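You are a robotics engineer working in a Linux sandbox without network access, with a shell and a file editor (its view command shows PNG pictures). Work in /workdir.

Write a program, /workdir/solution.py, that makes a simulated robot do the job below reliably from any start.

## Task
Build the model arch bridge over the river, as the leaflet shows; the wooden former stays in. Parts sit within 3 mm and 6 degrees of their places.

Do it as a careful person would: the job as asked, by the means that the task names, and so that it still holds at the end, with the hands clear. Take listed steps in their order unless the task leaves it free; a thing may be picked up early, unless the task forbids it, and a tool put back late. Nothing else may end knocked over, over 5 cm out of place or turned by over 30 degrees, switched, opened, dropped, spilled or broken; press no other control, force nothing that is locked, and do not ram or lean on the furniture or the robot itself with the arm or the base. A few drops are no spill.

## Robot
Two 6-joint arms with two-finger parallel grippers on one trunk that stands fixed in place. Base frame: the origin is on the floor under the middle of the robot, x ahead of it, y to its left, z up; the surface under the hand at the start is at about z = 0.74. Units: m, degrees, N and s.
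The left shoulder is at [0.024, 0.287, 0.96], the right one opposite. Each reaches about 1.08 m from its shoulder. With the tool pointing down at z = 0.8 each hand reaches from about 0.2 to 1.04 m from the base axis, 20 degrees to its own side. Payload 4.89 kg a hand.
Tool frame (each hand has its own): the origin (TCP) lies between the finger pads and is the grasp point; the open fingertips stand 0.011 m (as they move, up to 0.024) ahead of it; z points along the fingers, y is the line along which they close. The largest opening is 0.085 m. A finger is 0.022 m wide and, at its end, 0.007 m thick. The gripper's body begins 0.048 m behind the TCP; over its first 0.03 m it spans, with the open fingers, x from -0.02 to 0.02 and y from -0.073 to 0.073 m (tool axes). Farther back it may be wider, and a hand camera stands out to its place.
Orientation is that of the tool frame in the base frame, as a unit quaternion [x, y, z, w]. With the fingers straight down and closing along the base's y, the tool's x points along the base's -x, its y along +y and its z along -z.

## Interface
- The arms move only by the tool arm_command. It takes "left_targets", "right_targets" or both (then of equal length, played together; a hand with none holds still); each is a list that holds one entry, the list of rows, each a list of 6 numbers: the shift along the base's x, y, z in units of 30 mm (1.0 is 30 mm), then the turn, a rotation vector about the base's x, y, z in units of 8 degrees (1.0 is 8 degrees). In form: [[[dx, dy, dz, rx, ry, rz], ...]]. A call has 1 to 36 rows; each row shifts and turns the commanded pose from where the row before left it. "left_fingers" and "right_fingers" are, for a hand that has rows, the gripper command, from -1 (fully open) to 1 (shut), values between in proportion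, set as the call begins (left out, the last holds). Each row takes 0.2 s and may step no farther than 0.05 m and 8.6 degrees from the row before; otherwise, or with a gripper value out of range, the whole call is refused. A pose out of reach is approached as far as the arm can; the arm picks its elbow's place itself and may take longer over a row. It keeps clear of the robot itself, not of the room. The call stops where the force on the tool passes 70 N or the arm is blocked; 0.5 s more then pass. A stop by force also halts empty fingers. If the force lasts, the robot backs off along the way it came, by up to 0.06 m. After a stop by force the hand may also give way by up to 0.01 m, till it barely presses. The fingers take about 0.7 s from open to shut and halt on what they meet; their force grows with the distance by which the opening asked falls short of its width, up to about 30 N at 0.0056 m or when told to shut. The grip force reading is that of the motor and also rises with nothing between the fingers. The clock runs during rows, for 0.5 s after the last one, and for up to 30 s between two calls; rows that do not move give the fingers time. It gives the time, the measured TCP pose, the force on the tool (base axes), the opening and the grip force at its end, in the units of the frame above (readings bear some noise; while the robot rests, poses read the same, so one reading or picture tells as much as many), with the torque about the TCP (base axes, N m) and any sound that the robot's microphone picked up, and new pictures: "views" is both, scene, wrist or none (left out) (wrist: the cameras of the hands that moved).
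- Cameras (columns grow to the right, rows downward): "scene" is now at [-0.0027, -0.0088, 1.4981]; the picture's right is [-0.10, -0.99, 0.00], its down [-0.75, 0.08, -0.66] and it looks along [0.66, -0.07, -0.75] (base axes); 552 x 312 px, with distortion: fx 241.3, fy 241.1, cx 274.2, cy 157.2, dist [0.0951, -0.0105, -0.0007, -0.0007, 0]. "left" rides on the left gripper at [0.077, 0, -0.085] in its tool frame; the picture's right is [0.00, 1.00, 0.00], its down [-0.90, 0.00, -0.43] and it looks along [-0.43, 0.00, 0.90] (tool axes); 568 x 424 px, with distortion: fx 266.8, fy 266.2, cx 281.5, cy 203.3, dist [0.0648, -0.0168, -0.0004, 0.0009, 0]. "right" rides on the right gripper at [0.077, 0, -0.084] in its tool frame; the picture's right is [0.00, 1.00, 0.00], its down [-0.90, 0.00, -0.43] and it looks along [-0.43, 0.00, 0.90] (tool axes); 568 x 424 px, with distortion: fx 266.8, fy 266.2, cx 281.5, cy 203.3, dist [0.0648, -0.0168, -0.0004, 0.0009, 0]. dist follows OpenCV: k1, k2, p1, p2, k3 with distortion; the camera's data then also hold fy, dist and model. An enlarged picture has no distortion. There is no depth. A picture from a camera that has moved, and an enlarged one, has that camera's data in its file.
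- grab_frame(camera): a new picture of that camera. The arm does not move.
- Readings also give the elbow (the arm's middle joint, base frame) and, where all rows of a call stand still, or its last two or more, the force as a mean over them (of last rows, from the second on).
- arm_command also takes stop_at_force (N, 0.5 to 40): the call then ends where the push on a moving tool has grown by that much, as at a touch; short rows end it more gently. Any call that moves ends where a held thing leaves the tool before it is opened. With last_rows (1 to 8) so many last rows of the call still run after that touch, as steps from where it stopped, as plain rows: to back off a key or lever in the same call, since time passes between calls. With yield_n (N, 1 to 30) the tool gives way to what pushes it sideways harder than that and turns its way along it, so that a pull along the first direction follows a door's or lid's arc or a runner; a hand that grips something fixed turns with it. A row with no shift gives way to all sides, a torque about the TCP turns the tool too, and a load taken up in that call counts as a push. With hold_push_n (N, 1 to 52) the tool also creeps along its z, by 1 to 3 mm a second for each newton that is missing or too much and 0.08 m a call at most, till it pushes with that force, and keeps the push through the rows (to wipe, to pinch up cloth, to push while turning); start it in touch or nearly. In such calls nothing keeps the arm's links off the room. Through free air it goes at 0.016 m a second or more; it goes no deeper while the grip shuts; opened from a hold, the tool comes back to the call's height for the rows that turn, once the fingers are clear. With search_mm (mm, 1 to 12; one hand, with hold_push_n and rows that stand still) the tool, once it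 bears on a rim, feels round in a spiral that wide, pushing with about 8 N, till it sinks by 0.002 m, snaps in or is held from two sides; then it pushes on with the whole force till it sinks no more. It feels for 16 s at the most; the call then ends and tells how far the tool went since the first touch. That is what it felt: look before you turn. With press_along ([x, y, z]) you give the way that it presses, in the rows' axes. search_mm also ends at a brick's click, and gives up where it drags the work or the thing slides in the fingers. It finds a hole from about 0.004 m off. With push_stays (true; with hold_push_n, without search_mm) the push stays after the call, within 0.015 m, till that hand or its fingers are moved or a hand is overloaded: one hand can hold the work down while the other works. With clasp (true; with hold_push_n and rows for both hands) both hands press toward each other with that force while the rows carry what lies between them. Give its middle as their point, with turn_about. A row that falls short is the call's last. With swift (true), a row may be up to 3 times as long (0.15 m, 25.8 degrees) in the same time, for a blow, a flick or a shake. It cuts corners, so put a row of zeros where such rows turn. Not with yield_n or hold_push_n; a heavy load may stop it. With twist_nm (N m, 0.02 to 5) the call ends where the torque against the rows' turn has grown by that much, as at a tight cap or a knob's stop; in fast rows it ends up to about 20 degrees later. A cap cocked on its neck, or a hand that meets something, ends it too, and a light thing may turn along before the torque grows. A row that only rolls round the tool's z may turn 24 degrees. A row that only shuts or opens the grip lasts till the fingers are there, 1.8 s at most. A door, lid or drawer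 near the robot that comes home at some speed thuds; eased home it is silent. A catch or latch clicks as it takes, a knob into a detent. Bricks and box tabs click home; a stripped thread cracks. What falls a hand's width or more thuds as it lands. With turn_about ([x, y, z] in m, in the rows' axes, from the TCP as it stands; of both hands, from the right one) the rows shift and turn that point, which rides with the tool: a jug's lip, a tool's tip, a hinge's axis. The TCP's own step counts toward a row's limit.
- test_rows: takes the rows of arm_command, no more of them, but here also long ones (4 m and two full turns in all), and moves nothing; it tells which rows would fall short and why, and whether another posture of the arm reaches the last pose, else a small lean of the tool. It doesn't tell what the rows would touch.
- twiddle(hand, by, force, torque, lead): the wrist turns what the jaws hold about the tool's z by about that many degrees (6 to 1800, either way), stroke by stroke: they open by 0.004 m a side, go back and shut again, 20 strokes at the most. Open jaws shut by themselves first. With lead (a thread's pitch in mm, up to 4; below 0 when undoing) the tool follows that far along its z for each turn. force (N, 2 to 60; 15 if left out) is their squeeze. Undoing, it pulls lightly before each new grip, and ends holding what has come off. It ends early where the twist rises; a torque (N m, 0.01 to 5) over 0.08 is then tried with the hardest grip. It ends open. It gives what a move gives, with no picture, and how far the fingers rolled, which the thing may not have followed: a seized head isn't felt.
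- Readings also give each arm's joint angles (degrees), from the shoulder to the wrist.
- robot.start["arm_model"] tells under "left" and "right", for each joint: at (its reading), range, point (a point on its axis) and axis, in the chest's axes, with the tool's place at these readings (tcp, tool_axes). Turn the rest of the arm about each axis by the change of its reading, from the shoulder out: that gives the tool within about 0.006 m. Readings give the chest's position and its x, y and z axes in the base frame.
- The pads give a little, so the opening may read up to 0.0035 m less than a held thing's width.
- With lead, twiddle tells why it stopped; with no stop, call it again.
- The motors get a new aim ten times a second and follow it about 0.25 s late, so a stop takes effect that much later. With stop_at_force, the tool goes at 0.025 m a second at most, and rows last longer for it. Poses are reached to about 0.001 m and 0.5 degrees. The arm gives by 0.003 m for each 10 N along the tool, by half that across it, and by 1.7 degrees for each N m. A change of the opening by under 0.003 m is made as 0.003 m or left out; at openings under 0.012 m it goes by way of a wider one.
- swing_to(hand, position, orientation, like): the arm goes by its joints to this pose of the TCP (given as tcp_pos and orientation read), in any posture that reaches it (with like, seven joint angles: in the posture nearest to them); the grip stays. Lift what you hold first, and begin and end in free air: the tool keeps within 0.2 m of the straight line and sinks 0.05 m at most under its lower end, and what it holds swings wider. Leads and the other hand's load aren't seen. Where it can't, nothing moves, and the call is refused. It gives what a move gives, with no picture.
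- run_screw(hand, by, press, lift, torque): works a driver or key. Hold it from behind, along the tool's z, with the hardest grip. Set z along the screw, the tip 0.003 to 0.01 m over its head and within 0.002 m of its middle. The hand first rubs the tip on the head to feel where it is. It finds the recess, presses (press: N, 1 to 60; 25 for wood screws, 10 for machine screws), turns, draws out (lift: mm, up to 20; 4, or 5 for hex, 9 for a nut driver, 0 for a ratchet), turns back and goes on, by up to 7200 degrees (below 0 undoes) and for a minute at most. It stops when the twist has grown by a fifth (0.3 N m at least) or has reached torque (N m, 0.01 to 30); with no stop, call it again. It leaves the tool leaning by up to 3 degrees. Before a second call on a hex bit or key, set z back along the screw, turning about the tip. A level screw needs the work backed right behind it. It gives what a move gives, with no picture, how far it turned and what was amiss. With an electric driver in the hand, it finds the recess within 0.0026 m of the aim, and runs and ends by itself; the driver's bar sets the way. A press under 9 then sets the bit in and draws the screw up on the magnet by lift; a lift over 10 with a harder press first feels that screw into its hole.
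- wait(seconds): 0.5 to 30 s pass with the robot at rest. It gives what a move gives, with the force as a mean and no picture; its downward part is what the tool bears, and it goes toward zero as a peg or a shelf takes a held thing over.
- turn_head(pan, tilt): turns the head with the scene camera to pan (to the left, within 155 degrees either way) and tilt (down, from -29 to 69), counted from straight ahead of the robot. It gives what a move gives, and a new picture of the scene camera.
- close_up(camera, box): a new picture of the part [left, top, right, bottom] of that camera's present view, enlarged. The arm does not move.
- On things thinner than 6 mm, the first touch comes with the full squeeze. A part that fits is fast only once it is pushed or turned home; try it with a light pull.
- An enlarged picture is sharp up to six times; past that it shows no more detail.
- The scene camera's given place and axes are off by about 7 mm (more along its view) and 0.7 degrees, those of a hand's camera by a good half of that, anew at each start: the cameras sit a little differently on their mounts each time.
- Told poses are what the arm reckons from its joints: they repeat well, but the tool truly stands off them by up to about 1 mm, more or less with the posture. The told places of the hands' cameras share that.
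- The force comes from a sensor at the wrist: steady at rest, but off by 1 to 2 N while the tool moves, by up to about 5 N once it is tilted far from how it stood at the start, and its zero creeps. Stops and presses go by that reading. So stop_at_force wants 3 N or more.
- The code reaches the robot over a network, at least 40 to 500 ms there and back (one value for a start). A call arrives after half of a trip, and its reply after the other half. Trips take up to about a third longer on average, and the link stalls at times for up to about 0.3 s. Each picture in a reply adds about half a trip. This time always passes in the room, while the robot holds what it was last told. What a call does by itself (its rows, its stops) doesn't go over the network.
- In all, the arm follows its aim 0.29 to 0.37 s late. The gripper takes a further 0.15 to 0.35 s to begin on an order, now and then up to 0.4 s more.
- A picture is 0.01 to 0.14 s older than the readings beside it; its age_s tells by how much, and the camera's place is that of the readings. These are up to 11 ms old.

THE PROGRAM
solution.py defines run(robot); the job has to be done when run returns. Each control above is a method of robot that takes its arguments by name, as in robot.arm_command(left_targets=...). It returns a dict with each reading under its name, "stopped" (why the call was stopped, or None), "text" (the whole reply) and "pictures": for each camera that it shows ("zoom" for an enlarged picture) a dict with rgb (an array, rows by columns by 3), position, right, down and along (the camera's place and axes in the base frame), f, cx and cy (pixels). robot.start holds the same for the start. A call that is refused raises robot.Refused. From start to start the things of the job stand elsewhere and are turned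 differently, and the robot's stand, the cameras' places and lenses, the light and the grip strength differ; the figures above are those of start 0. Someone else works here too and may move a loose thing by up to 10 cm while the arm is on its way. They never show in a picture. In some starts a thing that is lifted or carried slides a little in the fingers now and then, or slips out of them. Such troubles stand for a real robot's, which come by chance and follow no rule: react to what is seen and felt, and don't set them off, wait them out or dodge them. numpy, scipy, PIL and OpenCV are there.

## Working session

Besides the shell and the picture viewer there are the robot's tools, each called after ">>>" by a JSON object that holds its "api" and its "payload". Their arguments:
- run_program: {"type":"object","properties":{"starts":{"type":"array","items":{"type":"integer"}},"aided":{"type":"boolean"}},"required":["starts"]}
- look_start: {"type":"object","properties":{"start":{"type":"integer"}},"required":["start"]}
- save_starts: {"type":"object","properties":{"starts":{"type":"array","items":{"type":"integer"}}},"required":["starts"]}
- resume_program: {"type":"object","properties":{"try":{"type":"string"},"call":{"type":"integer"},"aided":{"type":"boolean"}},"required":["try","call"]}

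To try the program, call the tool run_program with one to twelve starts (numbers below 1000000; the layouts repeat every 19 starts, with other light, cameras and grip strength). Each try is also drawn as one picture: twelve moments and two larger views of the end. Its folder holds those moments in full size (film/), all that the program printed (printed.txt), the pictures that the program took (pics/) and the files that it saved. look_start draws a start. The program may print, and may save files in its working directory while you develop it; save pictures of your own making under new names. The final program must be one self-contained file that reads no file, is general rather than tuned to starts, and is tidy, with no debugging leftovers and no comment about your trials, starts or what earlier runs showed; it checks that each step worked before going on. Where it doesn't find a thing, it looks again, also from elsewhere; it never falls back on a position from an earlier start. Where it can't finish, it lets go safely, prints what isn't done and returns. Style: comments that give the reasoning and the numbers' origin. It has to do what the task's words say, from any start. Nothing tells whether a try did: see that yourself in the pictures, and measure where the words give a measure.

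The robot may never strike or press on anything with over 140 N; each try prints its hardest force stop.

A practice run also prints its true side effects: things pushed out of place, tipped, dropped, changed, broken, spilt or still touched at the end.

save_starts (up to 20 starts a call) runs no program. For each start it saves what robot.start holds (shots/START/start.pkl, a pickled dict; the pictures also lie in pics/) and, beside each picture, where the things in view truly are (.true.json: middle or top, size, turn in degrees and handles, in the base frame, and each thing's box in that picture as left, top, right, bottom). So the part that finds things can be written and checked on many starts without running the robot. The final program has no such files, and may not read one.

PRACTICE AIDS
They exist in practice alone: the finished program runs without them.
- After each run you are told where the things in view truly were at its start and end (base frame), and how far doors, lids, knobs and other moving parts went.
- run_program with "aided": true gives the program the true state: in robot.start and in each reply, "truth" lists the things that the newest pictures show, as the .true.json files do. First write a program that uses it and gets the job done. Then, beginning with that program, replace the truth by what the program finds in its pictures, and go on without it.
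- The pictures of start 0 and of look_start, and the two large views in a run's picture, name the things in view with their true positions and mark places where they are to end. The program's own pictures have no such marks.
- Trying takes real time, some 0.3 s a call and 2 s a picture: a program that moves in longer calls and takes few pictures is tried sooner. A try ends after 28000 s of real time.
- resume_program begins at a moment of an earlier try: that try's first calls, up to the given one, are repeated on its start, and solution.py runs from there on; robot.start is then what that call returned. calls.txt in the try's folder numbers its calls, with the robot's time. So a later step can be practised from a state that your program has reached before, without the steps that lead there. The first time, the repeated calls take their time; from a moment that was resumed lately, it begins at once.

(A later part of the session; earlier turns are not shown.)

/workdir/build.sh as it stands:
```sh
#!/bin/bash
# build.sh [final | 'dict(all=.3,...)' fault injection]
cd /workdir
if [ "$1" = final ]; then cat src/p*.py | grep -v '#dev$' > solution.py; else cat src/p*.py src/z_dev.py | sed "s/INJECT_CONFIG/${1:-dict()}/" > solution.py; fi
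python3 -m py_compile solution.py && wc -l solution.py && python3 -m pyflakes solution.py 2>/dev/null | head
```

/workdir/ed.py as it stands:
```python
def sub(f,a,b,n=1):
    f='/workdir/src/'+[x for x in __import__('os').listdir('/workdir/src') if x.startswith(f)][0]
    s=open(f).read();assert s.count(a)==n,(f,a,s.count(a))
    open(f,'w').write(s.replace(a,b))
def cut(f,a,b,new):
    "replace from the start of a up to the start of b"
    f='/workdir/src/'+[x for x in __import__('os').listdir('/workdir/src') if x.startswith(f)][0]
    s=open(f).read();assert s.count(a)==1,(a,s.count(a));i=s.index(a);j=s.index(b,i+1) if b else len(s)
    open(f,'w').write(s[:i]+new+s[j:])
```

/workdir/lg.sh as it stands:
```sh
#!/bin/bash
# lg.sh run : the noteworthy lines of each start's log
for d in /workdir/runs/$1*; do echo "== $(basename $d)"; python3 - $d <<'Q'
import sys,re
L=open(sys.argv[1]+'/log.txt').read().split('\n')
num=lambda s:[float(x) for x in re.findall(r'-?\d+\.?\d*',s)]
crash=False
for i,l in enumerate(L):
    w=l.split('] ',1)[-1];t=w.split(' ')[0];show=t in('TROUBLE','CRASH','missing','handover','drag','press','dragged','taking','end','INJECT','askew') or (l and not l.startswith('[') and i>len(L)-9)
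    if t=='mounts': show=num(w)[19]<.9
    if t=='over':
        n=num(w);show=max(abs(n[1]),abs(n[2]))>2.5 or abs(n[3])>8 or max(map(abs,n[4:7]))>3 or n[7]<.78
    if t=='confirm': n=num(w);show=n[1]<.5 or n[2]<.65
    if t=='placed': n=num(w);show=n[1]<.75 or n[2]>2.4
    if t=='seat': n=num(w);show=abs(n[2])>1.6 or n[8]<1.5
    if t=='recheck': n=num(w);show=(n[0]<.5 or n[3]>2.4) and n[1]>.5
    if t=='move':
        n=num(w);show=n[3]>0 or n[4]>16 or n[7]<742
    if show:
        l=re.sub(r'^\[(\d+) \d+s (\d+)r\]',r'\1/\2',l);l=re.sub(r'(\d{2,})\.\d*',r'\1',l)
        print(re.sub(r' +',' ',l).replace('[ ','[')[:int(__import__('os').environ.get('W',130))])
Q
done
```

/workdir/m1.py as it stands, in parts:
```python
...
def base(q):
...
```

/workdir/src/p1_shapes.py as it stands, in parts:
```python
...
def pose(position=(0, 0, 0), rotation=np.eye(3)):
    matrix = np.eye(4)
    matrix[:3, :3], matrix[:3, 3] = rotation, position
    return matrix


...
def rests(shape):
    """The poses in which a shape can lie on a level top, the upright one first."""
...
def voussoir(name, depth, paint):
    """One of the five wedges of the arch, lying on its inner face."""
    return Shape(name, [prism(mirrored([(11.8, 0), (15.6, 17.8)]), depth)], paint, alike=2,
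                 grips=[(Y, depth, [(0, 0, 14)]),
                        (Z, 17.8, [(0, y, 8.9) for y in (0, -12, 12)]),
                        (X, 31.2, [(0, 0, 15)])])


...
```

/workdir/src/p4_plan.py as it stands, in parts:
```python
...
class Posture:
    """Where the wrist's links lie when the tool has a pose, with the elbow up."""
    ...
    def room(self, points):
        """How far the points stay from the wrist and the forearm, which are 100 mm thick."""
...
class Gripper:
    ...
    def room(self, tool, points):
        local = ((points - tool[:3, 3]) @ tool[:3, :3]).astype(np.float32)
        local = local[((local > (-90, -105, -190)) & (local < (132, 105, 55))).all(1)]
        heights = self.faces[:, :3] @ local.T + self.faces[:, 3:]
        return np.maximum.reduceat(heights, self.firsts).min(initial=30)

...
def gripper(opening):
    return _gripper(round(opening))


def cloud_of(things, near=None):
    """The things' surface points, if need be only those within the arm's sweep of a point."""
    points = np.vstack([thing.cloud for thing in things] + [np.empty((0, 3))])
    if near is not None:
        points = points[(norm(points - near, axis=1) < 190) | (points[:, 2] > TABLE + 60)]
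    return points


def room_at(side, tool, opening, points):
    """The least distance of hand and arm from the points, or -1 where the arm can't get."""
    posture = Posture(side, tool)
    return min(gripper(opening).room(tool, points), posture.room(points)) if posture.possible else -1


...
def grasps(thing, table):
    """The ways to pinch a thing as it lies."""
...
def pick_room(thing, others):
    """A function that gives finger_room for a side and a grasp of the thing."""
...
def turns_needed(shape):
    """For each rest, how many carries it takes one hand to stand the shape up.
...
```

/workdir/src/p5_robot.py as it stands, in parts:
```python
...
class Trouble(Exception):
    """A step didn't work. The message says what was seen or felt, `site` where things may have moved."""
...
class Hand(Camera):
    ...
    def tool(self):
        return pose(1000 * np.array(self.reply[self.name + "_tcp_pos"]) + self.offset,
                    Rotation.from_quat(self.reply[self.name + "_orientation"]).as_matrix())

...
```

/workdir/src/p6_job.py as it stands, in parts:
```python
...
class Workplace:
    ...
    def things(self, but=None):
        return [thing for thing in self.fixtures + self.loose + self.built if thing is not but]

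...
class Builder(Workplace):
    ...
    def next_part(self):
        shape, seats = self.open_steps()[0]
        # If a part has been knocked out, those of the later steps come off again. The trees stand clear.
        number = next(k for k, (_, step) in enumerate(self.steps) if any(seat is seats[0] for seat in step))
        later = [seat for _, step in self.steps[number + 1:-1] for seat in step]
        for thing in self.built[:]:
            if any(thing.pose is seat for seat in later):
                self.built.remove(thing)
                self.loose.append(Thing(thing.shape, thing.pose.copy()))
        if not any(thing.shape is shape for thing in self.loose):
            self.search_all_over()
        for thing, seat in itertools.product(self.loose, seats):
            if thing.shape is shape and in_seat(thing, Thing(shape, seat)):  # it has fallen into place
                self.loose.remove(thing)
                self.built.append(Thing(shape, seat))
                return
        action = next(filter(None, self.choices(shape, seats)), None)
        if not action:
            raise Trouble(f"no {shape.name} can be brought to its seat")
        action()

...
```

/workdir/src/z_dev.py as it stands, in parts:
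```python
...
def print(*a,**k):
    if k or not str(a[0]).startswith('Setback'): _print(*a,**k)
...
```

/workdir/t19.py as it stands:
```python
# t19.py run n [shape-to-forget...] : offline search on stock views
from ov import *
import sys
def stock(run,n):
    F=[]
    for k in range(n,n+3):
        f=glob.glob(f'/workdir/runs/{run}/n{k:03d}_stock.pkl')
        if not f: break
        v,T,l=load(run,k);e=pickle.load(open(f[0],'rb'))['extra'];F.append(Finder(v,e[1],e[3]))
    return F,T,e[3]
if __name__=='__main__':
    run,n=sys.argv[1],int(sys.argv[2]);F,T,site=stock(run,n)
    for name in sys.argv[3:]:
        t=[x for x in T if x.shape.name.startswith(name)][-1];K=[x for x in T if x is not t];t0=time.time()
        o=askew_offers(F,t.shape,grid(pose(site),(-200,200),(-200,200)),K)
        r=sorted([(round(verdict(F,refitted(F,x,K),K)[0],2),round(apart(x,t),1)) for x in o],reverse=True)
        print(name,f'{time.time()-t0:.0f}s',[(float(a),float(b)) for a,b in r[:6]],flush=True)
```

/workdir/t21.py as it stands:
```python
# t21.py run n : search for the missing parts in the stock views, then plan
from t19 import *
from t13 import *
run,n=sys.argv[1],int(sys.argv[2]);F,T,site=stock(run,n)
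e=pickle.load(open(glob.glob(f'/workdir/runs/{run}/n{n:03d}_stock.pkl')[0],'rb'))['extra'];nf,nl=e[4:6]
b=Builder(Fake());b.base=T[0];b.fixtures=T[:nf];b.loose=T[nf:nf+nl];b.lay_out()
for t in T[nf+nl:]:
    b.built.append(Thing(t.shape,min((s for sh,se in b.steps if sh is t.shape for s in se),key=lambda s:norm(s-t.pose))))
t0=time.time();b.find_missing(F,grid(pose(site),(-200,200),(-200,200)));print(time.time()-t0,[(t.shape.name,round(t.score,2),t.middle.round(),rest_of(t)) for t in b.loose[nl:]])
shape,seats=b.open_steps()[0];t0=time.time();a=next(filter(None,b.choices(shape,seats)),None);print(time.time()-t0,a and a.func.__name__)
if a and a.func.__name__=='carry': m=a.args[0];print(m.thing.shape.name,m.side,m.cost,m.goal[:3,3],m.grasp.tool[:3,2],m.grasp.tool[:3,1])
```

```bash
cd /workdir && cat src/p4_plan.py
```

```text
# ------------------------------------------------------------ the arm's room
# The links are those of robot.start["arm_model"]; side is 1 left and -1 right.

UPPER_ARM, FOREARM, WRIST_ASIDE, WRIST_LINK, TOOL_LENGTH = 425, 392, 134, 100, 242
STRETCH = 815     # shoulder to wrist, 2 mm short of a straight elbow
SPIN_LIMIT = 168  # the last joint stops at 175 degrees
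LENS = pose((76.8, 0, -84.5), np.array([(0, 1, 0), (-0.9026, 0, -0.4305), (-0.4305, 0, 0.9026)]).T)


class Posture:
    """Where the wrist's links lie when the tool has a pose, with the elbow up."""

    def __init__(self, side, tool):
        shoulder = np.array([60, 420 * side, 960.0])
        pointing = tool[:3, 2]
        self.outer = tool[:3, 3] - TOOL_LENGTH * pointing
        x, y, _ = self.outer - shoulder
        heading = np.arctan2(y, x) + side * np.arcsin(min(1, WRIST_ASIDE / np.hypot(x, y)))
        self.hinge = np.array([-np.sin(heading), np.cos(heading), 0])
        self.link = unit(np.cross(pointing, self.hinge))
        self.inner = self.outer - WRIST_LINK * self.link
        line = self.inner + WRIST_ASIDE * side * self.hinge - shoulder
        self.stretch = norm(line)
        self.spin = np.degrees(np.arctan2(tool[:3, 1] @ self.link, -tool[:3, 0] @ self.link))
        # Nearer than 300 mm the arm folds onto itself; along the hinge the wrist is singular.
        # The wrist also has to keep off the trunk and the other arm's shoulder.
        self.possible = (300 < self.stretch < STRETCH and abs(self.spin) < SPIN_LIMIT
                         and abs(pointing @ self.hinge) < 0.93
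                         and self.outer[0] > 270 and norm(self.outer - shoulder * (1, -1, 1)) > 340)
        out = (self.stretch ** 2 + UPPER_ARM ** 2 - FOREARM ** 2) / (2 * self.stretch)
        elbow = (shoulder + out * unit(line)
                 + np.sqrt(max(UPPER_ARM ** 2 - out ** 2, 0)) * np.cross(unit(line), self.hinge))
        aside = -WRIST_ASIDE * side * self.hinge
        self.bones = np.array([(self.outer + 90 * pointing, self.outer - 15 * pointing),
                               (self.outer, self.inner - 15 * self.link),
                               (self.inner, shoulder + line), (shoulder + line, elbow),
                               (elbow, elbow + 1.25 * aside), (elbow + aside, shoulder + aside)])

    @property
    def solids(self):
        ball = 70 * unit(np.vstack([block((-1, 1), (-1, 1), (-1, 1)), np.eye(3), -np.eye(3)]))
        return [faces_of(np.vstack([start + ball, end + ball])) for start, end in self.bones]

    def room(self, points):
        """How far the points stay from the wrist and the forearm, which are 100 mm thick."""
        bones = self.bones[:4]
        start, length = bones[:, 0], bones[:, 1] - bones[:, 0]
        floor = bones[..., 2].min() - 50
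        offsets = points[points[:, 2] > floor - 30, None] - start
        along = ((offsets * length).sum(-1) / (length ** 2).sum(-1)).clip(0, 1)
        return min(norm(offsets - along[..., None] * length, axis=-1).min(initial=1e3) - 50, floor - TABLE)


def between(side, start, end, step=30.0, angle=7.0):
    """Poses from start to end, turning the way round that the last joint allows."""
    spin = Posture(side, start).spin, Posture(side, end).spin
    lean = np.degrees(norm(end[:3, 2] - start[:3, 2]))
    swing = angle_between(Posture(side, start).link, Posture(side, end).link)
    turned = norm(difference(start, end)[3:])
    if turned > 20:
        turned = min(abs(spin[1] - spin[0]) + swing + lean, 360)
    count = int(np.ceil(max(norm(end[:3, 3] - start[:3, 3]) / step, turned / angle, 1e-6)))
    poses = []
    for share in np.arange(1, count + 1) / count:
        tool = pose(start[:3, 3] + share * (end[:3, 3] - start[:3, 3]))
        if turned <= 20:
            tool[:3, :3] = turn(share * difference(start, end)[3:])[:3, :3] @ start[:3, :3]
        else:
            tool[:3, 2] = unit(start[:3, 2] + share * (end[:3, 2] - start[:3, 2]))
            tool[:3, 0] = -Posture(side, tool).link
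            tool[:3, 1] = np.cross(tool[:3, 2], tool[:3, 0])
            tool = tool @ turn(Z * (spin[0] + share * (spin[1] - spin[0])))
        poses.append(tool)
    return poses


def fingertip(opening):
    """How far the fingertips stand ahead of the TCP; they swing forward as they shut."""
    return np.interp(opening, (20, 30, 43, 55, 70, 85), (24, 23.6, 22.4, 20.3, 16.5, 11))


class Gripper:
    """The hand's solids in the tool's frame, taken from pictures of it."""

    def __init__(self, opening):
        inner, tip = opening / 2, fingertip(opening)
        finger = [np.vstack([block((-11, 11), (inner, inner + 7.5), [tip]),
                             block((-11, 11), (inner, inner + 14), (tip - 8, tip - 38))]),
                  np.vstack([block((-14, 14), (inner, inner + 16), [tip - 36]),
                             block((-19.5, 19.5), (inner + 1, inner + 32), (tip - 46, tip - 58)),
                             block((-19.5, 19.5), (5, 71), [-88])])]
        body = [block((-20, 20), (-30, 30), (-92, -55)), block((-38, 38), (-43, 43), (-160, -88)),
                block((-15, 15), (-73, 73), (-104, -88)), block((-60, -35), (-16, 16), (-135, -88))]
        camera = [block((35, 70), (-6, 6), (-122, -98)), block((64, 102), (-14, 14), (-116, -80))]
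        self.parts = finger + [solid * (1, -1, 1) for solid in finger] + body + camera
        self.solids, self.corners = [faces_of(solid) for solid in self.parts], np.vstack(self.parts)
        self.faces = np.vstack(self.solids).astype(np.float32)
        self.firsts = np.cumsum([0] + [len(faces) for faces in self.solids[:-1]])

    def shape(self):
        return Shape("hand", self.parts, lambda point, normal: None)

    def room(self, tool, points):
        local = ((points - tool[:3, 3]) @ tool[:3, :3]).astype(np.float32)
        local = local[((local > (-90, -105, -190)) & (local < (132, 105, 55))).all(1)]
        heights = self.faces[:, :3] @ local.T + self.faces[:, 3:]
        return np.maximum.reduceat(heights, self.firsts).min(initial=30)

    def lowest(self, tool):
        return (self.corners @ tool[2, :3]).min() + tool[2, 3]


@functools.lru_cache(None)
def _gripper(opening):
    return Gripper(opening)


def gripper(opening):
    return _gripper(round(opening))


def cloud_of(things, near=None):
    """The things' surface points, if need be only those within the arm's sweep of a point."""
    points = np.vstack([thing.cloud for thing in things] + [np.empty((0, 3))])
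    if near is not None:
        points = points[(norm(points - near, axis=1) < 190) | (points[:, 2] > TABLE + 60)]
    return points


def room_at(side, tool, opening, points):
    """The least distance of hand and arm from the points, or -1 where the arm can't get."""
    posture = Posture(side, tool)
    return min(gripper(opening).room(tool, points), posture.room(points)) if posture.possible else -1


# ------------------------------------------------------------------ grasps

HOVER = 22  # over its seat a part is then 12 mm clear of the longest peg and the deepest hole
TILTS = (-54, -45, -34, -24, -17, -12, -8, -4, 0, 4, 8, 12, 17, 24, 34, 45, 54)


@dataclass(eq=False)
class Grasp:
    tool: np.ndarray  # where the fingers shut; None for a thing that is held already
    grip: np.ndarray  # the thing's pose in the tool's frame, once the pads have squared it
    width: float
    cost: float = 0.0


@dataclass(order=True)
class Move:
    """One carry. The fingers come in at `opening` and leave at `release`."""
    cost: float
    side: int = field(compare=False)
    thing: Thing = field(compare=False)
    grasp: Grasp = field(compare=False)
    opening: float = field(compare=False)
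    goal: np.ndarray = field(compare=False)
    put: np.ndarray = field(compare=False)
    release: float = field(compare=False)


def alike(shape, place):
    """The poses in which a shape looks as it does at `place`."""
    count = shape.alike or 24
    return [place @ turn(Z * 360 * k / count) for k in range(count)]


def lean_cost(tool):
    """A tilted tool costs, and so does a camera that sees the table at a slant."""
    tilt, slant = (angle_between(-tool[..., 2, :3], axis) for axis in (Z, LENS[:3, 2]))
    return np.where(tilt < 61, (tilt / 20) ** 2 + ((slant - 40).clip(0) / 10) ** 2, np.inf)


def raised(tool, height):
    """The tool drawn upward along the faces of its pads."""
    return shift(*height * unit(Z - tool[2, 1] * tool[:3, 1])) @ tool


def cover(thing, tool, width):
    """The share of the last 22 mm of the worse pad that would bear on the thing."""
    pad = block(np.linspace(-9, 9, 5), [width / 2 - 2.5], fingertip(width) - np.linspace(1, 21, 9))
    local = inv(thing.pose) @ tool
    return min(np.mean(outside(thing.shape.solids, apply(local, pad * (1, side, 1))) < 0) for side in (1, -1))


def grasps(thing, table):
    """The ways to pinch a thing as it lies."""
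    shape, found = thing.shape, []
    for place in [thing.pose] if shape.alike else alike(shape, thing.pose)[:12]:
        for rank, (axis, width, points) in enumerate(shape.grips):
            closing = place[:3, :3] @ axis
            if abs(closing[2]) > (0.6 if shape.alike else 0.14):
                continue
            # The pads right a thin thing that they meet askew by up to 3 mm.
            rolls = [roll for roll in (0, 8, -8, 16, -16) if width * abs(np.radians(roll)) < 3.2]
            for way, tilt, point in itertools.product((closing, -closing), TILTS, points):
                pointing = turn(way * tilt)[:3, :3] @ unit(closing * closing[2] - Z)
                # The pads reach 11 mm past the point, or as far as leaves 2.5 mm to the table.
                spot = pose(apply(place, point), np.c_[np.cross(way, pointing), way, pointing])
                for roll, short in itertools.product(rolls, (0, 3, 7)):
                    back = shift(z=11 - fingertip(width))
                    square, tool = spot @ back, spot @ turn(X * roll) @ back
                    lift = shift(z=max(0, table + 2.5 - gripper(width).lowest(tool)))
                    square, tool = (lift @ each @ shift(z=-short) for each in (square, tool))
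                    share = cover(thing, square, width)
                    if share > 0.15:
                        cost = (10 * rank + 1.5 * ((points.index(point) + 1) // 2) + abs(roll) + short ** 2 / 7
                                + 10 * max(0, 0.4 - share) + lean_cost(tool))
                        found.append(Grasp(tool, inv(square) @ thing.pose, width, float(cost)))
    return found


def finger_room(side, tool, width, points, lift):
    """(cost, opening) for going down to a tool pose or up from it; None if it's too tight."""
    stretch = max(Posture(side, each).stretch for each in (tool, raised(tool, lift)))
    if stretch > STRETCH - 2 or room_at(side, tool, width, points) < 1.2:
        return None
    options = []
    for extra, cost in ((14, 0), (9, 1.5), (6, 4)):
        room = min(room_at(side, raised(tool, height), width + extra, points) for height in (0, 14, 30, lift))
        if room > 1.5:
            options.append((cost + 2.5 * max(0, 7 - room), width + extra))
        if room > 7:
            break
    # Making up for a part that has turned by 2.5 degrees takes 14 mm more of the arm's reach.
    stretched = (max(0, stretch - 780) / 9) ** 2
    return (min(options)[0] + stretched, min(options)[1]) if options else None


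def lift_over(thing, grasp):
    """How far over a grasp the fingers stand 12 mm clear of the thing's top."""
    return max(30, thing.corners[:, 2].max() + 12 - gripper(grasp.width).lowest(grasp.tool))


def pick_room(thing, others):
    """A function that gives finger_room for a side and a grasp of the thing."""
    points, own = cloud_of(others, thing.middle), thing.cloud

    @functools.lru_cache(None)
    def room(side, grasp):
        if grasp.tool is None:
            return 0, grasp.width
        if Posture(side, grasp.tool).possible and gripper(grasp.width + 9).room(grasp.tool, own) > 2:
            return finger_room(side, grasp.tool, grasp.width, points, lift_over(thing, grasp))
        return None

    return room


def moves(thing, options, goals, others, table, sides):
    """The carries that take a thing to a goal by one of the grasps, the cheapest first.

    goals are (cost, pose) and sides are (cost, side).
    """
    places = [(cost, goal, place) for cost, goal in goals for place in alike(thing.shape, goal)]
    if not places or not options:
        return
    puts = np.array([place for *_, place in places]) @ inv([grasp.grip for grasp in options])[:, None]
    costs = (lean_cost(puts) + np.where(abs(puts[..., 2, 1]) < 0.3, 0, np.inf)
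             + np.add.outer([grasp.cost for grasp in options], [cost for cost, *_ in places]))
    costs = costs[..., None] + [cost for cost, _ in sides]
    order = np.argsort(costs, axis=None)[:np.isfinite(costs).sum()]
    room_to_pick, ready = pick_room(thing, others), []
    clouds = functools.lru_cache(None)(lambda *point: cloud_of(others, point))

    @functools.lru_cache(None)
    def room_to_put(side, width, point, put):
        put = np.reshape(put, (4, 4))
        room = gripper(width).lowest(put) > table + 2 and finger_room(side, put, width, clouds(*point), HOVER + 25)
        # The hand's camera should see the seat.
        return room and (room[0] + 6 * screened(point + 12 * Z[None], (put @ LENS)[:3, 3] + HOVER * Z, others)[0], room[1])

    for which, where, hand in zip(*np.unravel_index(order, costs.shape)):
        cost, grasp, put = costs[which, where, hand], options[which], puts[which, where]
        goal, side = places[where][1], sides[hand][1]
        while ready and ready[0].cost <= cost:
            yield heapq.heappop(ready)
        pick = room_to_pick(side, grasp)
        leave = pick and room_to_put(side, grasp.width, tuple(goal[:3, 3]), tuple(put.round(3).flat))
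        if leave:
            heapq.heappush(ready, Move(cost + pick[0] + leave[0], side, thing, grasp, pick[1], goal, put, leave[1]))
    yield from sorted(ready)


@functools.lru_cache(None)
def turns_needed(shape):
    """For each rest, how many carries it takes one hand to stand the shape up.

    A carry turns it about the line between the pads, by 104 degrees at the most.
    """
    downs = [-rest[2, :3] for rest in rests(shape)]
    turns = [0] + [np.inf] * (len(downs) - 1)
    for _, (i, one), (j, other) in itertools.product(range(4), enumerate(downs), enumerate(downs)):
        if angle_between(one, other) < 104 and any(
                abs(axis @ one) < 0.6 and abs(axis @ other) < 0.25 for axis, *_ in shape.grips):
            turns[i] = min(turns[i], turns[j] + 1)
    return turns


def landing(thing, rest):
    """How to set a thing down for a rest. What is over 90 degrees is left to its weight."""
    now, then = thing.pose[2, :3], rest[2, :3]
    short = np.clip(angle_between(now, then) - 90, 0, 14) if thing.shape.alike else 0
    place = rest @ turn(short * unit(np.cross(now, then)))
    return shift(z=-apply(place, thing.shape.corners)[:, 2].min()) @ place


def handovers(thing, others, table, meeting):
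    """The ways for one hand to pick a thing up and pass it to the other, the cheapest first.

    Gives (side, grasp, opening, the thing's pose as they meet, the other hand's grasp).
    """
    takes = [grasp for grasp in grasps(Thing(thing.shape, shift(z=table)), table) if grasp.cost < 8]
    room_to_pick, points = pick_room(thing, others), cloud_of(others)
    pairs = [(give, take) for give in grasps(thing, table) for take in takes
             if 75 < angle_between(give.grip[2, :3], take.grip[2, :3]) < 125]
    for give, take in sorted(pairs, key=lambda pair: pair[0].cost + pair[1].cost):
        for side in (1, -1) if thing.middle[1] > 0 else (-1, 1):
            pick = room_to_pick(side, give)
            if not pick or gripper(take.width + 20).room(
                    inv(take.grip), apply(inv(give.grip), gripper(give.width + 20).shape.cloud)) < 20:
                continue
            # Each hand comes down from its own side.
            one, other = give.grip[2, :3], take.grip[2, :3]
            across, up = side * unit(other - one), -unit(one + other)
            place = pose(rotation=np.array([np.cross(across, up), across, up]))
            corners = apply(place, thing.shape.corners)
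            place = shift(*meeting - np.r_[corners.mean(0)[:2], corners[:, 2].min()]) @ place
            for height in (60, 90, 130):
                there = shift(z=height) @ place
                if all(room_at(hand, there @ inv(grasp.grip) @ shift(z=-back), grasp.width + 20, points) > 20
                       and gripper(grasp.width + 20).lowest(there @ inv(grasp.grip)) > table + 20
                       for hand, grasp in ((side, give), (-side, take)) for back in (0, 80)) and not any(
                           overlap(Thing(thing.shape, shift(z=-25) @ there), other) for other in others):
                    yield side, give, pick[1], there, take
                    break


def drags(thing, others, table):
    """The ways to slide a thing under the shut fingertips to where it can be picked up.

    Gives (cost, side, the tool as it touches, the slide).
    """
    tops = apply(thing.pose, thing.shape.spots[thing.shape.normals @ thing.pose[2, :3] > 0.95])
    if not len(tops):
        return
    touch, points, tools = tops[norm((tops - thing.middle)[:, :2], axis=1).argmin()], cloud_of(others), []
    for tilt, heading in itertools.product((0, 15, 30, -15, -30), range(0, 360, 30)):
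        tool = turn(Z * heading) @ turn(Y * (180 + tilt))
        tips = apply(tool, gripper(0).corners)
        tools.append(shift(*touch - tips[tips[:, 2] < tips[:, 2].min() + 0.1].mean(0)) @ tool)
    beside, outline = KDTree(points[points[:, 2] < touch[2] + 5, :2]), thing.cloud[::3, :2]
    gap = min(beside.query(outline)[0].min(), 8)
    for heading in range(0, 360, 30):
        for length in (10, 20, 30, 45, 60, 80, 100):
            slide = turn(Z * heading)[:3, 0] * length
            if beside.query(outline + slide[:2])[0].min() < gap - 1:
                break
            moved = Thing(thing.shape, shift(*slide) @ thing.pose)
            room = pick_room(moved, others)
            picks = [grasp.cost + room(side, grasp)[0] for grasp in grasps(moved, table) for side in (1, -1)
                     if grasp.cost < 12 and room(side, grasp)]
            usable = ((side, tool) for tool in tools for side in (1, -1) if all(
                room_at(side, shift(*offset) @ tool, 0, points) > 6 for offset in (30 * Z, 0 * Z, slide / 2, slide)))
            choice = picks and next(usable, None)
            if choice:
                yield min(picks) + length / 30, *choice, slide


# -------------------------------------------------------------------- ways

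def way_between(side, start, end, opening, things, table, held=None, rise=(0, 0), floor=0):
    """The lowest free way as a list of tool poses, or None.

    It goes straight up by rise[0] at least, then across, no lower than `floor`
    where the arm reaches that high, and straight down by rise[1] at least.
    `held` is a thing with its pose in the tool's frame.
    """
    points = cloud_of(things)
    hand = gripper(opening)

    def free(tool, margin):
        lowest = min(hand.lowest(tool), (apply(tool, held.corners)[:, 2].min() if held else np.inf))
        near = points[points[:, 2] > lowest - margin]
        if lowest < table + margin or room_at(side, tool, opening, near) < margin:
            return False
        if held:
            local = apply(inv(tool @ held.pose), near)
            local = local[norm(local - held.shape.middle, axis=1) < held.shape.radius + margin]
            return outside(held.shape.solids, local).min(initial=margin) >= margin
        return True

    def lifted(tool, least, level):
        height = max(least, level - tool[2, 3])
        while height > 0 and not Posture(side, shift(z=height) @ tool).possible:
            height = max(0, height - 5)
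        return shift(z=height) @ tool

    lowest = max(floor, min(start[2, 3] + rise[0], end[2, 3] + rise[1]))
    middle = (start[:3, 3] + end[:3, 3]) / 2
    detours = [None] + [middle + offset for offset in block((-200, -100, 0, 100), (-200, -100, 0, 100, 200), [0])]
    options = [(height + (0 if detour is None else 50 + norm(detour - middle) / 2 + 20 * halt), height, number, halt)
               for height in range(0, 201, 20) for number, detour in enumerate(detours)
               for halt in (False, True)[:1 + bool(number)]]
    for margin in (15, 8, 4):
        for _, height, number, halt in sorted(options):
            first, last = lifted(start, rise[0], lowest + height), lifted(end, rise[1], lowest + height)
            corners = [first, last]
            if number:
                # The hand turns at the detour's corner, or half on either side of it.
                spot = np.r_[detours[number][:2], lowest + height]
                halfway = between(side, first, last)
                turns = (first, last) if halt else (halfway[len(halfway) // 2],)
                corners[1:1] = [pose(spot, tool[:3, :3]) for tool in turns]
            if all(free(tool, margin) for tool in corners) and all(
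                    free(tool, margin) for a, b in zip(corners, corners[1:])
                    for tool in between(side, a, b, 20, 10)[::-1]):
                return corners + [end]
    return None
```

```bash
cd /workdir && cat > t22.py <<'Q'
import sys;src=open('t21.py').read().split('shape,seats=')[0];exec(src)
pickle.dump([(t.shape.name,t.pose) for t in b.things()],open('v/case28.pkl','wb'))
t=b.loose[-1];O=b.things(t);print(t.pose.round(2),turns_needed(t.shape),[(-r[2,:3]).round(2) for r in rests(t.shape)])
G=grasps(t,b.table);room=pick_room(t,O);print(len(G))
ok=[(round(g.cost+room(s,g)[0],1),s,g.width,g.tool[:3,2].round(2),round(room_at(s,g.tool,g.width,cloud_of(O)),1)) for g in G for s in(1,-1) if room(s,g)]
print(len(ok),sorted(ok,key=lambda x:x[0])[:8])
for g in sorted(G,key=lambda g:g.cost):
    if g.cost<25: print(round(g.cost),g.width,g.tool[:3,2].round(2),g.tool[:3,1].round(2),[Posture(s,g.tool).possible for s in(1,-1)],round(gripper(g.width+6).room(g.tool,cloud_of(O)),1),round(gripper(g.width+9).room(g.tool,t.cloud),1))
Q
python3 t22.py 017_start28 63 | awk 'NR<12 || NR%6==0' | head -50
```

```text
11.860477447509766 [('arch segment', np.float64(0.82), array([807., -21., 764.]), 3)]
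[[ -0.41  -0.91  -0.   806.61]
 [ -0.91   0.41  -0.   -21.47]
 [  0.     0.    -1.   772.61]
 [  0.     0.     0.     1.  ]] [0, 1, 1, 2, 1, 1] [array([-0., -0., -1.]), array([-0.98, -0.  , -0.21]), array([-0., -1., -0.]), array([-0., -0.,  1.]), array([-0.,  1., -0.]), array([ 0.98, -0.  , -0.21])]
202
0 []
0 43.2 [-0.  0. -1.] [-0.91  0.41  0.  ] [np.True_, np.True_] -19.2 4.4
0 43.2 [-0.  0. -1.] [ 0.91 -0.41 -0.  ] [np.True_, np.True_] -19.2 4.4
0 43.2 [ 0.03  0.06 -1.  ] [-0.91  0.41  0.  ] [np.True_, np.True_] -19.1 4.4
0 43.2 [-0.03 -0.06 -1.  ] [-0.91  0.41  0.  ] [np.True_, np.True_] -19.4 4.4
0 43.2 [-0.03 -0.06 -1.  ] [ 0.91 -0.41 -0.  ] [np.True_, np.True_] -19.4 4.4
0 43.2 [ 0.08  0.19 -0.98] [-0.91  0.41  0.  ] [np.True_, np.True_] -19.4 4.4
1 43.2 [ 0.12  0.27 -0.96] [-0.91  0.41  0.  ] [np.True_, np.True_] -19.3 4.4
1 43.2 [-0.03 -0.06 -1.  ] [ 0.91 -0.41 -0.  ] [np.True_, np.True_] -19.2 4.4
1 43.2 [-0.06 -0.13 -0.99] [ 0.91 -0.41 -0.  ] [np.True_, np.True_] -19.4 4.4
2 43.2 [-0.12 -0.27 -0.96] [-0.91  0.41  0.  ] [np.True_, np.True_] -18.4 4.4
3 43.2 [-0.17 -0.37 -0.91] [-0.91  0.41  0.  ] [np.True_, np.False_] -13.3 4.4
4 43.2 [-0.23 -0.51 -0.83] [-0.91  0.41  0.  ] [np.True_, np.False_] -10.8 4.4
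7 43.2 [ 0.23  0.51 -0.83] [-0.91  0.41  0.  ] [np.True_, np.True_] -19.0 4.4
7 43.2 [-0.03 -0.06 -1.  ] [ 0.91 -0.41 -0.  ] [np.True_, np.True_] -19.0 4.4
7 43.2 [-0.33 -0.74 -0.59] [-0.91  0.41  0.  ] [np.True_, np.False_] -6.8 4.4
8 43.2 [-0.12 -0.27 -0.96] [-0.91  0.41  0.  ] [np.True_, np.True_] -18.4 4.4
8 43.2 [-0.17 -0.37 -0.91] [-0.91  0.41  0.  ] [np.True_, np.False_] -12.8 4.4
10 43.2 [-0.23 -0.51 -0.83] [-0.91  0.41  0.  ] [np.True_, np.False_] -10.1 4.4
14 43.2 [-0.33 -0.74 -0.59] [-0.91  0.41  0.  ] [np.True_, np.False_] -5.1 4.4
20 31.2 [-0. -0. -1.] [-0.41 -0.91  0.  ] [np.False_, np.True_] -4.9 4.4
20 31.2 [-0.13  0.06 -0.99] [-0.41 -0.91  0.  ] [np.False_, np.True_] -5.1 4.4
20 31.2 [ 0.19 -0.09 -0.98] [ 0.41  0.91 -0.  ] [np.True_, np.True_] -10.0 4.4
21 31.2 [-0. -0. -1.] [-0.41 -0.91  0.  ] [np.False_, np.True_] -3.8 4.4
21 43.2 [ 0.29  0.64 -0.71] [-0.91  0.41  0.  ] [np.True_, np.True_] -18.5 4.4
21 31.2 [ 0.13 -0.06 -0.99] [ 0.41  0.91 -0.  ] [np.True_, np.True_] -6.5 4.4
22 31.2 [ 0.27 -0.12 -0.96] [-0.41 -0.91  0.  ] [np.False_, np.True_] -13.1 4.4
23 31.2 [ 0.37 -0.17 -0.91] [-0.41 -0.91  0.  ] [np.False_, np.True_] -14.6 4.4
24 31.2 [-0.37  0.17 -0.91] [-0.41 -0.91  0.  ] [np.False_, np.True_] -4.9 4.4
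```

```bash
cd /workdir && python3 - <<'Q'
from ed import *
sub('p1',"(X, 31.2, [(0, 0, 15)])])","(X, 31.2, [(0, y, 15) for y in (0, -12, 12)])])")
sub('p6','''            raise Trouble(f"no {shape.name} can be brought to its seat")
''','''            # They may have been seen wrongly, so they are looked for anew.
            self.loose = [thing for thing in self.loose if thing.shape is not shape]
            raise Trouble(f"no {shape.name} can be brought to its seat", self.base.middle)
''')
Q
./build.sh 'dict(deck=.5,parapet=1,tree=.5,at=(.1,.9),seed=2)'; python3 t21.py 017_start28 63
```

```text
2124 solution.py
12.003417253494263 [('arch segment', np.float64(0.82), array([807., -21., 764.]), 3)]
107.18442177772522 drag
```

>>> {"api": "run_program", "payload": {"starts": [34,35,36,24], "aided": true}}

```text
start 34: the program ran to its end; ended at 1599 s after 532 calls; force stops 0; side effects: none; picture: runs/018_start34/film.png
truly, at the start (base frame, m): brick abutment middle [0.634, 0.303, 0.765], turned 178.0 degrees; curved brick spandrel middle [0.85, 0.257, 0.763], turned 64.0 degrees; brick abutment middle [0.725, -0.27, 0.765], turned -136.0 degrees; curved brick spandrel middle [0.54, -0.305, 0.763], turned 52.0 degrees; wooden arch former middle [0.779, 0.229, 0.77], turned -90.0 degrees; brick arch segment middle [0.634, 0.235, 0.749], turned -41.0 degrees; brick arch segment middle [0.655, -0.154, 0.749], turned 64.0 degrees; brick arch segment middle [0.719, 0.238, 0.749], turned 158.0 degrees; brick arch segment middle [0.609, 0.142, 0.749], turned 92.0 degrees; keystone middle [0.53, 0.058, 0.749], turned 79.0 degrees; road deck middle [0.842, -0.066, 0.746], turned -89.0 degrees; parapet wall middle [0.512, 0.211, 0.751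], turned 69.0 degrees; parapet wall middle [0.554, -0.132, 0.751], turned -99.0 degrees; model poplar tree middle [0.8, -0.313, 0.791], turned 173.0 degrees; model poplar tree middle [0.727, -0.17, 0.791], turned 53.0 degrees; brick gable middle [0.68, -0.383, 0.79], turned -90.0 degrees
truly, at the end (base frame, m): brick abutment middle [0.705, -0.06, 0.773], turned -90.0 degrees; curved brick spandrel middle [0.706, -0.048, 0.815], turned -90.0 degrees; brick abutment middle [0.706, 0.1, 0.773], turned 90.0 degrees; curved brick spandrel middle [0.706, 0.089, 0.815], turned 90.0 degrees; wooden arch former middle [0.706, 0.02, 0.78], turned 90.0 degrees; brick arch segment middle [0.707, -0.028, 0.797], turned -90.0 degrees; brick arch segment middle [0.705, 0.047, 0.813], turned 90.0 degrees; brick arch segment middle [0.697, -0.007, 0.813], turned -90.0 degrees; brick arch segment middle [0.706, 0.069, 0.797], turned -90.0 degrees; keystone middle [0.706, 0.021, 0.819], turned -89.0 degrees; road deck middle [0.705, 0.02, 0.834], turned 90.0 degrees; parapet wall middle [0.685, 0.02, 0.846], turned -90.0 degrees; parapet wall middle [0.725, 0.02, 0.846], turned -90.0 degrees; model poplar tree middle [0.759, -0.072, 0.795], turned 84.0 degrees; door panel middle [0.611, -0.473, 0.775], turned -90.0 degrees; plastered partition middle [0.611, -0.383, 0.79], turned -90.0 degrees

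start 35: the program ran to its end; ended at 2527 s after 748 calls; force stops 0; side effects: none; picture: runs/018_start35/film.png
truly, at the start (base frame, m): brick abutment middle [0.469, 0.076, 0.765], turned 25.0 degrees; curved brick spandrel middle [0.585, 0.107, 0.763], turned 149.0 degrees; brick abutment middle [0.522, -0.244, 0.765], turned 172.0 degrees; curved brick spandrel middle [0.71, -0.239, 0.763], turned 91.0 degrees; wooden arch former middle [0.758, 0.171, 0.77], turned -56.0 degrees; brick arch segment middle [0.511, -0.115, 0.749], turned 134.0 degrees; brick arch segment middle [0.591, -0.291, 0.749], turned -15.0 degrees; brick arch segment middle [0.59, 0.001, 0.749], turned 8.0 degrees; brick arch segment middle [0.903, -0.271, 0.749], turned 52.0 degrees; keystone middle [0.592, -0.101, 0.749], turned 160.0 degrees; road deck middle [0.841, -0.02, 0.746], turned -86.0 degrees; parapet wall middle [0.705, 0.264, 0.751], turned -12.0 degrees; parapet wall middle [0.73, -0.324, 0.751], turned 0.0 degrees; model poplar tree middle [0.726, -0.362, 0.791], turned -38.0 degrees; model poplar tree middle [0.614, -0.191, 0.791], turned -147.0 degrees; plastered partition middle [0.611, -0.433, 0.79], turned -90.0 degrees
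truly, at the end (base frame, m): brick abutment middle [0.706, 0.05, 0.773], turned 90.0 degrees; curved brick spandrel middle [0.486, -0.069, 0.763], turned 60.0 degrees; brick abutment middle [0.706, -0.11, 0.773], turned -90.0 degrees; curved brick spandrel middle [0.704, -0.099, 0.815], turned -86.0 degrees; wooden arch former middle [0.706, -0.03, 0.78], turned -90.0 degrees; brick arch segment middle [0.697, -0.057, 0.813], turned 90.0 degrees; brick arch segment middle [0.706, 0.018, 0.797], turned 90.0 degrees; brick arch segment middle [0.705, -0.079, 0.797], turned -90.0 degrees; brick arch segment middle [0.692, -0.005, 0.813], turned 79.0 degrees; keystone middle [0.596, 0.046, 0.753], turned 41.0 degrees; road deck middle [0.823, -0.056, 0.746], turned 89.0 degrees; parapet wall middle [0.705, 0.264, 0.751], turned -12.0 degrees; parapet wall middle [0.73, -0.324, 0.751], turned 0.0 degrees; model poplar tree middle [0.726, -0.362, 0.791], turned -38.0 degrees; model poplar tree middle [0.614, -0.191, 0.791], turned -147.0 degrees; door panel middle [0.611, -0.523, 0.775], turned -90.0 degrees
Not done: 1 x former.
Not done: 2 x arch segment.
Not done: 2 x arch segment.
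Not done: 1 x keystone.
Not done: 2 x spandrel.
Not done: 1 x deck.
Not done: 2 x parapet.
Not done: 2 x tree.

start 36: the program ran to its end; ended at 3170 s after 931 calls; force stops 0; side effects: none; picture: runs/018_start36/film.png
truly, at the start (base frame, m): brick abutment middle [0.617, 0.293, 0.765], turned 90.0 degrees; curved brick spandrel middle [0.685, 0.332, 0.763], turned 84.0 degrees; brick abutment middle [0.62, -0.114, 0.765], turned -110.0 degrees; curved brick spandrel middle [0.698, -0.08, 0.763], turned 92.0 degrees; wooden arch former middle [0.824, 0.329, 0.77], turned 157.0 degrees; brick arch segment middle [0.585, 0.184, 0.749], turned -152.0 degrees; brick arch segment middle [0.469, -0.106, 0.749], turned -170.0 degrees; brick arch segment middle [0.496, 0.269, 0.749], turned -28.0 degrees; brick arch segment middle [0.615, 0.012, 0.749], turned 3.0 degrees; keystone middle [0.624, 0.116, 0.749], turned -172.0 degrees; road deck middle [0.835, 0.109, 0.746], turned -89.0 degrees; parapet wall middle [0.695, 0.416, 0.751], turned 4.0 degrees; parapet wall middle [0.763, -0.214, 0.751], turned 1.0 degrees; model poplar tree middle [0.841, -0.045, 0.791], turned 71.0 degrees; model poplar tree middle [0.829, -0.144, 0.791], turned 41.0 degrees; plastered partition middle [0.611, -0.283, 0.79], turned -90.0 degrees
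truly, at the end (base frame, m): brick abutment middle [0.706, 0.2, 0.773], turned 90.0 degrees; curved brick spandrel middle [0.706, 0.051, 0.815], turned -90.0 degrees; brick abutment middle [0.706, 0.04, 0.773], turned -90.0 degrees; curved brick spandrel middle [0.706, 0.188, 0.815], turned 90.0 degrees; wooden arch former middle [0.706, 0.12, 0.78], turned -90.0 degrees; brick arch segment middle [0.705, 0.168, 0.797], turned -90.0 degrees; brick arch segment middle [0.706, 0.147, 0.813], turned -90.0 degrees; brick arch segment middle [0.706, 0.093, 0.813], turned -90.0 degrees; brick arch segment middle [0.706, 0.071, 0.797], turned 90.0 degrees; keystone middle [0.526, -0.02, 0.749], turned -90.0 degrees; road deck middle [0.445, 0.12, 0.746], turned -150.0 degrees; parapet wall middle [0.698, 0.333, 0.744], turned 24.0 degrees; parapet wall middle [0.763, -0.214, 0.751], turned 1.0 degrees; model poplar tree middle [0.841, -0.045, 0.791], turned 71.0 degrees; model poplar tree middle [0.829, -0.144, 0.791], turned 41.0 degrees; door panel middle [0.611, -0.373, 0.775], turned -90.0 degrees
Not done: 1 x abutment.
Not done: 1 x former.
Not done: 2 x arch segment.
Not done: 2 x arch segment.
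Not done: 1 x keystone.
Not done: 2 x spandrel.
Not done: 1 x deck.
Not done: 2 x parapet.
Not done: 2 x tree.

start 24: the program ran to its end; ended at 1473 s after 449 calls; force stops 0; side effects: none; picture: runs/018_start24/film.png
truly, at the start (base frame, m): brick abutment middle [0.719, 0.262, 0.765], turned 16.0 degrees; curved brick spandrel middle [0.819, 0.219, 0.763], turned 87.0 degrees; brick abutment middle [0.616, -0.204, 0.765], turned -155.0 degrees; curved brick spandrel middle [0.806, -0.203, 0.763], turned 70.0 degrees; wooden arch former middle [0.889, 0.212, 0.77], turned -86.0 degrees; brick arch segment middle [0.958, 0.235, 0.749], turned -26.0 degrees; brick arch segment middle [0.689, -0.113, 0.749], turned 152.0 degrees; brick arch segment middle [0.575, 0.203, 0.749], turned 87.0 degrees; brick arch segment middle [0.734, -0.032, 0.749], turned -10.0 degrees; keystone middle [0.663, 0.097, 0.749], turned 93.0 degrees; road deck middle [0.937, 0.026, 0.746], turned -94.0 degrees; parapet wall middle [0.904, 0.307, 0.751], turned 6.0 degrees; parapet wall middle [0.98, -0.252, 0.751], turned 17.0 degrees; model poplar tree middle [0.735, 0.094, 0.791], turned 157.0 degrees; model poplar tree middle [0.615, 0.038, 0.791], turned 67.0 degrees; plastered partition middle [0.711, -0.383, 0.79], turned -90.0 degrees
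truly, at the end (base frame, m): brick abutment middle [0.806, 0.1, 0.773], turned 90.0 degrees; curved brick spandrel middle [0.805, 0.088, 0.815], turned 90.0 degrees; brick abutment middle [0.806, -0.06, 0.773], turned -90.0 degrees; curved brick spandrel middle [0.805, -0.048, 0.815], turned -90.0 degrees; wooden arch former middle [0.806, 0.02, 0.78], turned -90.0 degrees; brick arch segment middle [0.805, 0.046, 0.813], turned 90.0 degrees; brick arch segment middle [0.806, -0.029, 0.797], turned -90.0 degrees; brick arch segment middle [0.806, 0.068, 0.797], turned 90.0 degrees; brick arch segment middle [0.806, -0.007, 0.813], turned -90.0 degrees; keystone middle [0.806, 0.02, 0.819], turned 90.0 degrees; road deck middle [0.565, -0.18, 0.746], turned 0.0 degrees; parapet wall middle [0.904, 0.307, 0.751], turned 6.0 degrees; parapet wall middle [0.98, -0.252, 0.751], turned 17.0 degrees; model poplar tree middle [0.735, 0.094, 0.791], turned 157.0 degrees; model poplar tree middle [0.615, 0.038, 0.791], turned 67.0 degrees; door panel middle [0.711, -0.473, 0.775], turned -90.0 degrees
Not done: 1 x deck.
Not done: 2 x parapet.
Not done: 2 x tree.
```

```bash
cd /workdir; ./lg.sh 018 > v/lg.txt; wc -l v/lg.txt; sed -n '/start24/,/start35/p' v/lg.txt | cut -c1-120; python3 tr.py 018
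```

```text
320 v/lg.txt
== 018_start24
54/188 confirm #15 0.04 0.05 [0.62 -1.12 2.32]
54/188 TROUBLE the abutment isn't where it was thought to be
73/227 missing #19 abutment 0.90 [532 -191 766]; [0]
207/566 confirm #60 0.54 0.59 [0.39 -0.54 -1.8 ]
227/613 TROUBLE the spandrel is no longer in the fingers
243/654 missing #69 spandrel 0.81 [810 -202 763]; [0]
243/656 recheck arch segment True 0.58 2.05 0.81 2.54 1.75
267/729 TROUBLE the deck is no longer in the fingers
285/791 missing #79 deck 0.75 [909 22 747]; [0]
285/808 TROUBLE no deck can be brought to its seat
299/873 missing #83 deck 0.85 [907 23 753]; [0]
299/906 TROUBLE no deck can be brought to its seat
313/968 missing #87 deck 0.86 [907 23 752]; [0]
313/993 TROUBLE no deck can be brought to its seat
327/1055 missing #91 deck 0.86 [907 23 752]; [0]
327/1080 TROUBLE no deck can be brought to its seat
341/1141 missing #95 deck 0.86 [907 23 752]; [0]
341/1163 TROUBLE no deck can be brought to its seat
355/1227 missing #99 deck 0.86 [907 23 752]; [0]
355/1253 TROUBLE no deck can be brought to its seat
369/1311 missing #103 deck 0.86 [907 23 752]; [0]
369/1337 TROUBLE no deck can be brought to its seat
383/1400 missing #107 deck 0.86 [907 23 752]; [0]
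383/1429 TROUBLE no deck can be brought to its seat
397/1493 missing #111 deck 0.70 [905 23 746]; [2]
397/1722 drag deck left [902 16 777] [-0. -0.26 -0.97] [0. 80 0.]
402/1752 press [-0.4 0.1 3.3] [1.24 -0.71 -0.11 -0.19 -0.38 0.21]
403/1759 dragged [1.4 -2. 5. ] [1.64 78 -0.01 -0.37 -0.55 0.15]
405/1763 handover deck left [906 103 746] [585 265 912] [52 -0. 38] [-9.94 0. 24]
414/1790 over #115 [-1.1 -0.81 -0.1 0.44 0.28 -0.62] 0.70
418/1803 taking #117 0.60 [0.63 0.76 -3.75 -0.49 -0.19 0.37]
426/1823 move deck right [584 258 910] 2 2.89 to [805 20 828] False [0. 0.56 -0.83] 54 68
430/1843 over #118 [0.43 0.24 0.32 0.46 -0.01 0.33] 0.63
430/1843 TROUBLE the deck has slid too far in the fingers to be seated
430/1843 move deck right [806 19 856] 0 6.23 to [565 -179 740 ] False [0.56 -0.01 -0.83] 54 68
436/1875 over #120 [0.47 -0.07 0.25 0.12 -0.7 -0.01] 0.65
442/1891 confirm #122 0.59 0.59 [0.25 0.18 0.06]
447/1905 confirm #123 0.50 0.55 [-0.35 -0.45 0.02]
447/1905 TROUBLE the deck isn't where it was thought to be
449/1910 end 10
== 018_start34
220/591 INJECT deck [771 -21 871] 20 37
222/595 TROUBLE the deck is no longer in the fingers
236/638 missing #69 deck 0.84 [801 -12 796]; [2]
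236/653 handover deck right [801 -12 795] [445 -5.49 978] [8.04 -0. 0.8 ] [-61 0. 12]
245/698 over #71 [0.55 0.81 -0.72 -0.44 -0.2 -0.27] 0.73
249/715 taking #73 0.52 [0.5 3.24 0.57 -1.71 -0.1 -0.24]
258/751 over #74 [-0.34 1.06 3.39 0.29 1.75 -0.55] 0.67
258/751 TROUBLE the deck has slid too far in the fingers to be seated
258/751 move deck left [706 21 854] 0 17 to [445 0.14 740] False [-0.16 -0.08 -0.98] 55 69
261/775 over #76 [-0.23 0.18 -0.42 0. -0.5 -0.16] 0.70
267/794 confirm #78 0.60 0.55 [-0.07 0.29 -0.02]
269/797 confirm #79 0.56 0.57 [0.4 -0.21 -0.05]
275/820 over #80 [0. 0.35 0.12 -0.09 -0.59 -0.36] 0.63
275/820 TROUBLE the deck has slid too far in the fingers to be seated
275/820 move deck left [705 20 856] 0 16 to [445 0.14 740] False [-0.07 -0.04 -1. ] 54 68
278/842 over #82 [0.8 0.02 -0.66 -0.07 -0.12 -0.03] 0.60
284/858 confirm #84 0.56 0.55 [0.92 0.4 -0.15]
287/865 confirm #85 0.56 0.54 [0.22 -0.95 0.01]
287/865 TROUBLE the deck isn't where it was thought to be
303/918 missing #89 deck 0.96 [446 0. 747]; [2]
303/919 recheck spandrel True 0.79 1.00 0.90 6.56 2.06
333/996 recheck spandrel True 0.80 3.00 0.86 2.52 1.10
333/998 handover deck left [446 0.18 746] [445 -34 912] [-3.38 -0.01 14] [47 0. 49]
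347/1035 taking #101 0.98 [-0.72 0.71 1.1 -0.08 -0.13 -0.19]
372/1134 INJECT parapet [525 197 877] 9 45
374/1137 TROUBLE the parapet is no longer in the fingers
394/1181 missing #110 parapet 0.78 [541 178 752]; [0]
432/1337 INJECT tree [749 27 937] 29 46
434/1341 TROUBLE the tree is no longer in the fingers
448/1377 missing #125 tree 0.68 [890 38 754]; [1]
464/1525 drag tree left [888 38 792] [0. 0. -1.] [-25 15 0. ]
467/1547 confirm #131 0.49 0.86 [-0.34 -0.51 -0. ]
469/1551 press [-1.2 0. 5.5] [0.28 0.71 0.98 -0.34 -0.11 0.34]
470/1554 dragged [-1.5 -2. 6.8] [-25 15 1.58 -0.34 -0.23 0.34]
472/1556 confirm #132 0.16 0.36 [2.74 -0.3 3.09]
472/1556 TROUBLE the tree isn't where it was thought to be
486/1599 missing #136 tree 0.70 [872 41 755]; [1]
486/1608 move tree left [872 41 754] 1 27 to [625 280 740] [-0.08 -0.56 -0.82] [-0.4 -0.7 -0.59] 43 43
497/1650 seat [1.11 0.15 -0.37 0.08 0.1 -0.16] [0.3 0.2 0.9]
532/1722 end 15
== 018_start35
018_start24 ab0.5 ab0.5 sp0.7 sp0.7 fo0.5 se0.5 se0.4 se0.7 se0.4 ke0.5 de99.0 wa99.0 wa99.0 tr99.0 tr99.0
018_start34 ab0.5 ab0.7 sp1.3 sp0.5 fo0.5 se0.8 se1.6 se0.9 se8.6 ke1.3 de0.7 wa0.7 wa0.7 tr0.7 tr0.7
018_start35 ab0.5 ab0.5 sp99.0 sp1.8 fo0.5 se0.5 se0.6 se99.0 se8.6 ke99.0 de99.0 wa99.0 wa99.0 tr99.0 tr99.0
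018_start36 ab0.5 ab0.5 sp0.5 sp0.8 fo0.5 se0.7 se0.4 se0.8 se0.4 ke99.0 de99.0 wa99.0 wa99.0 tr99.0 tr99.0
```

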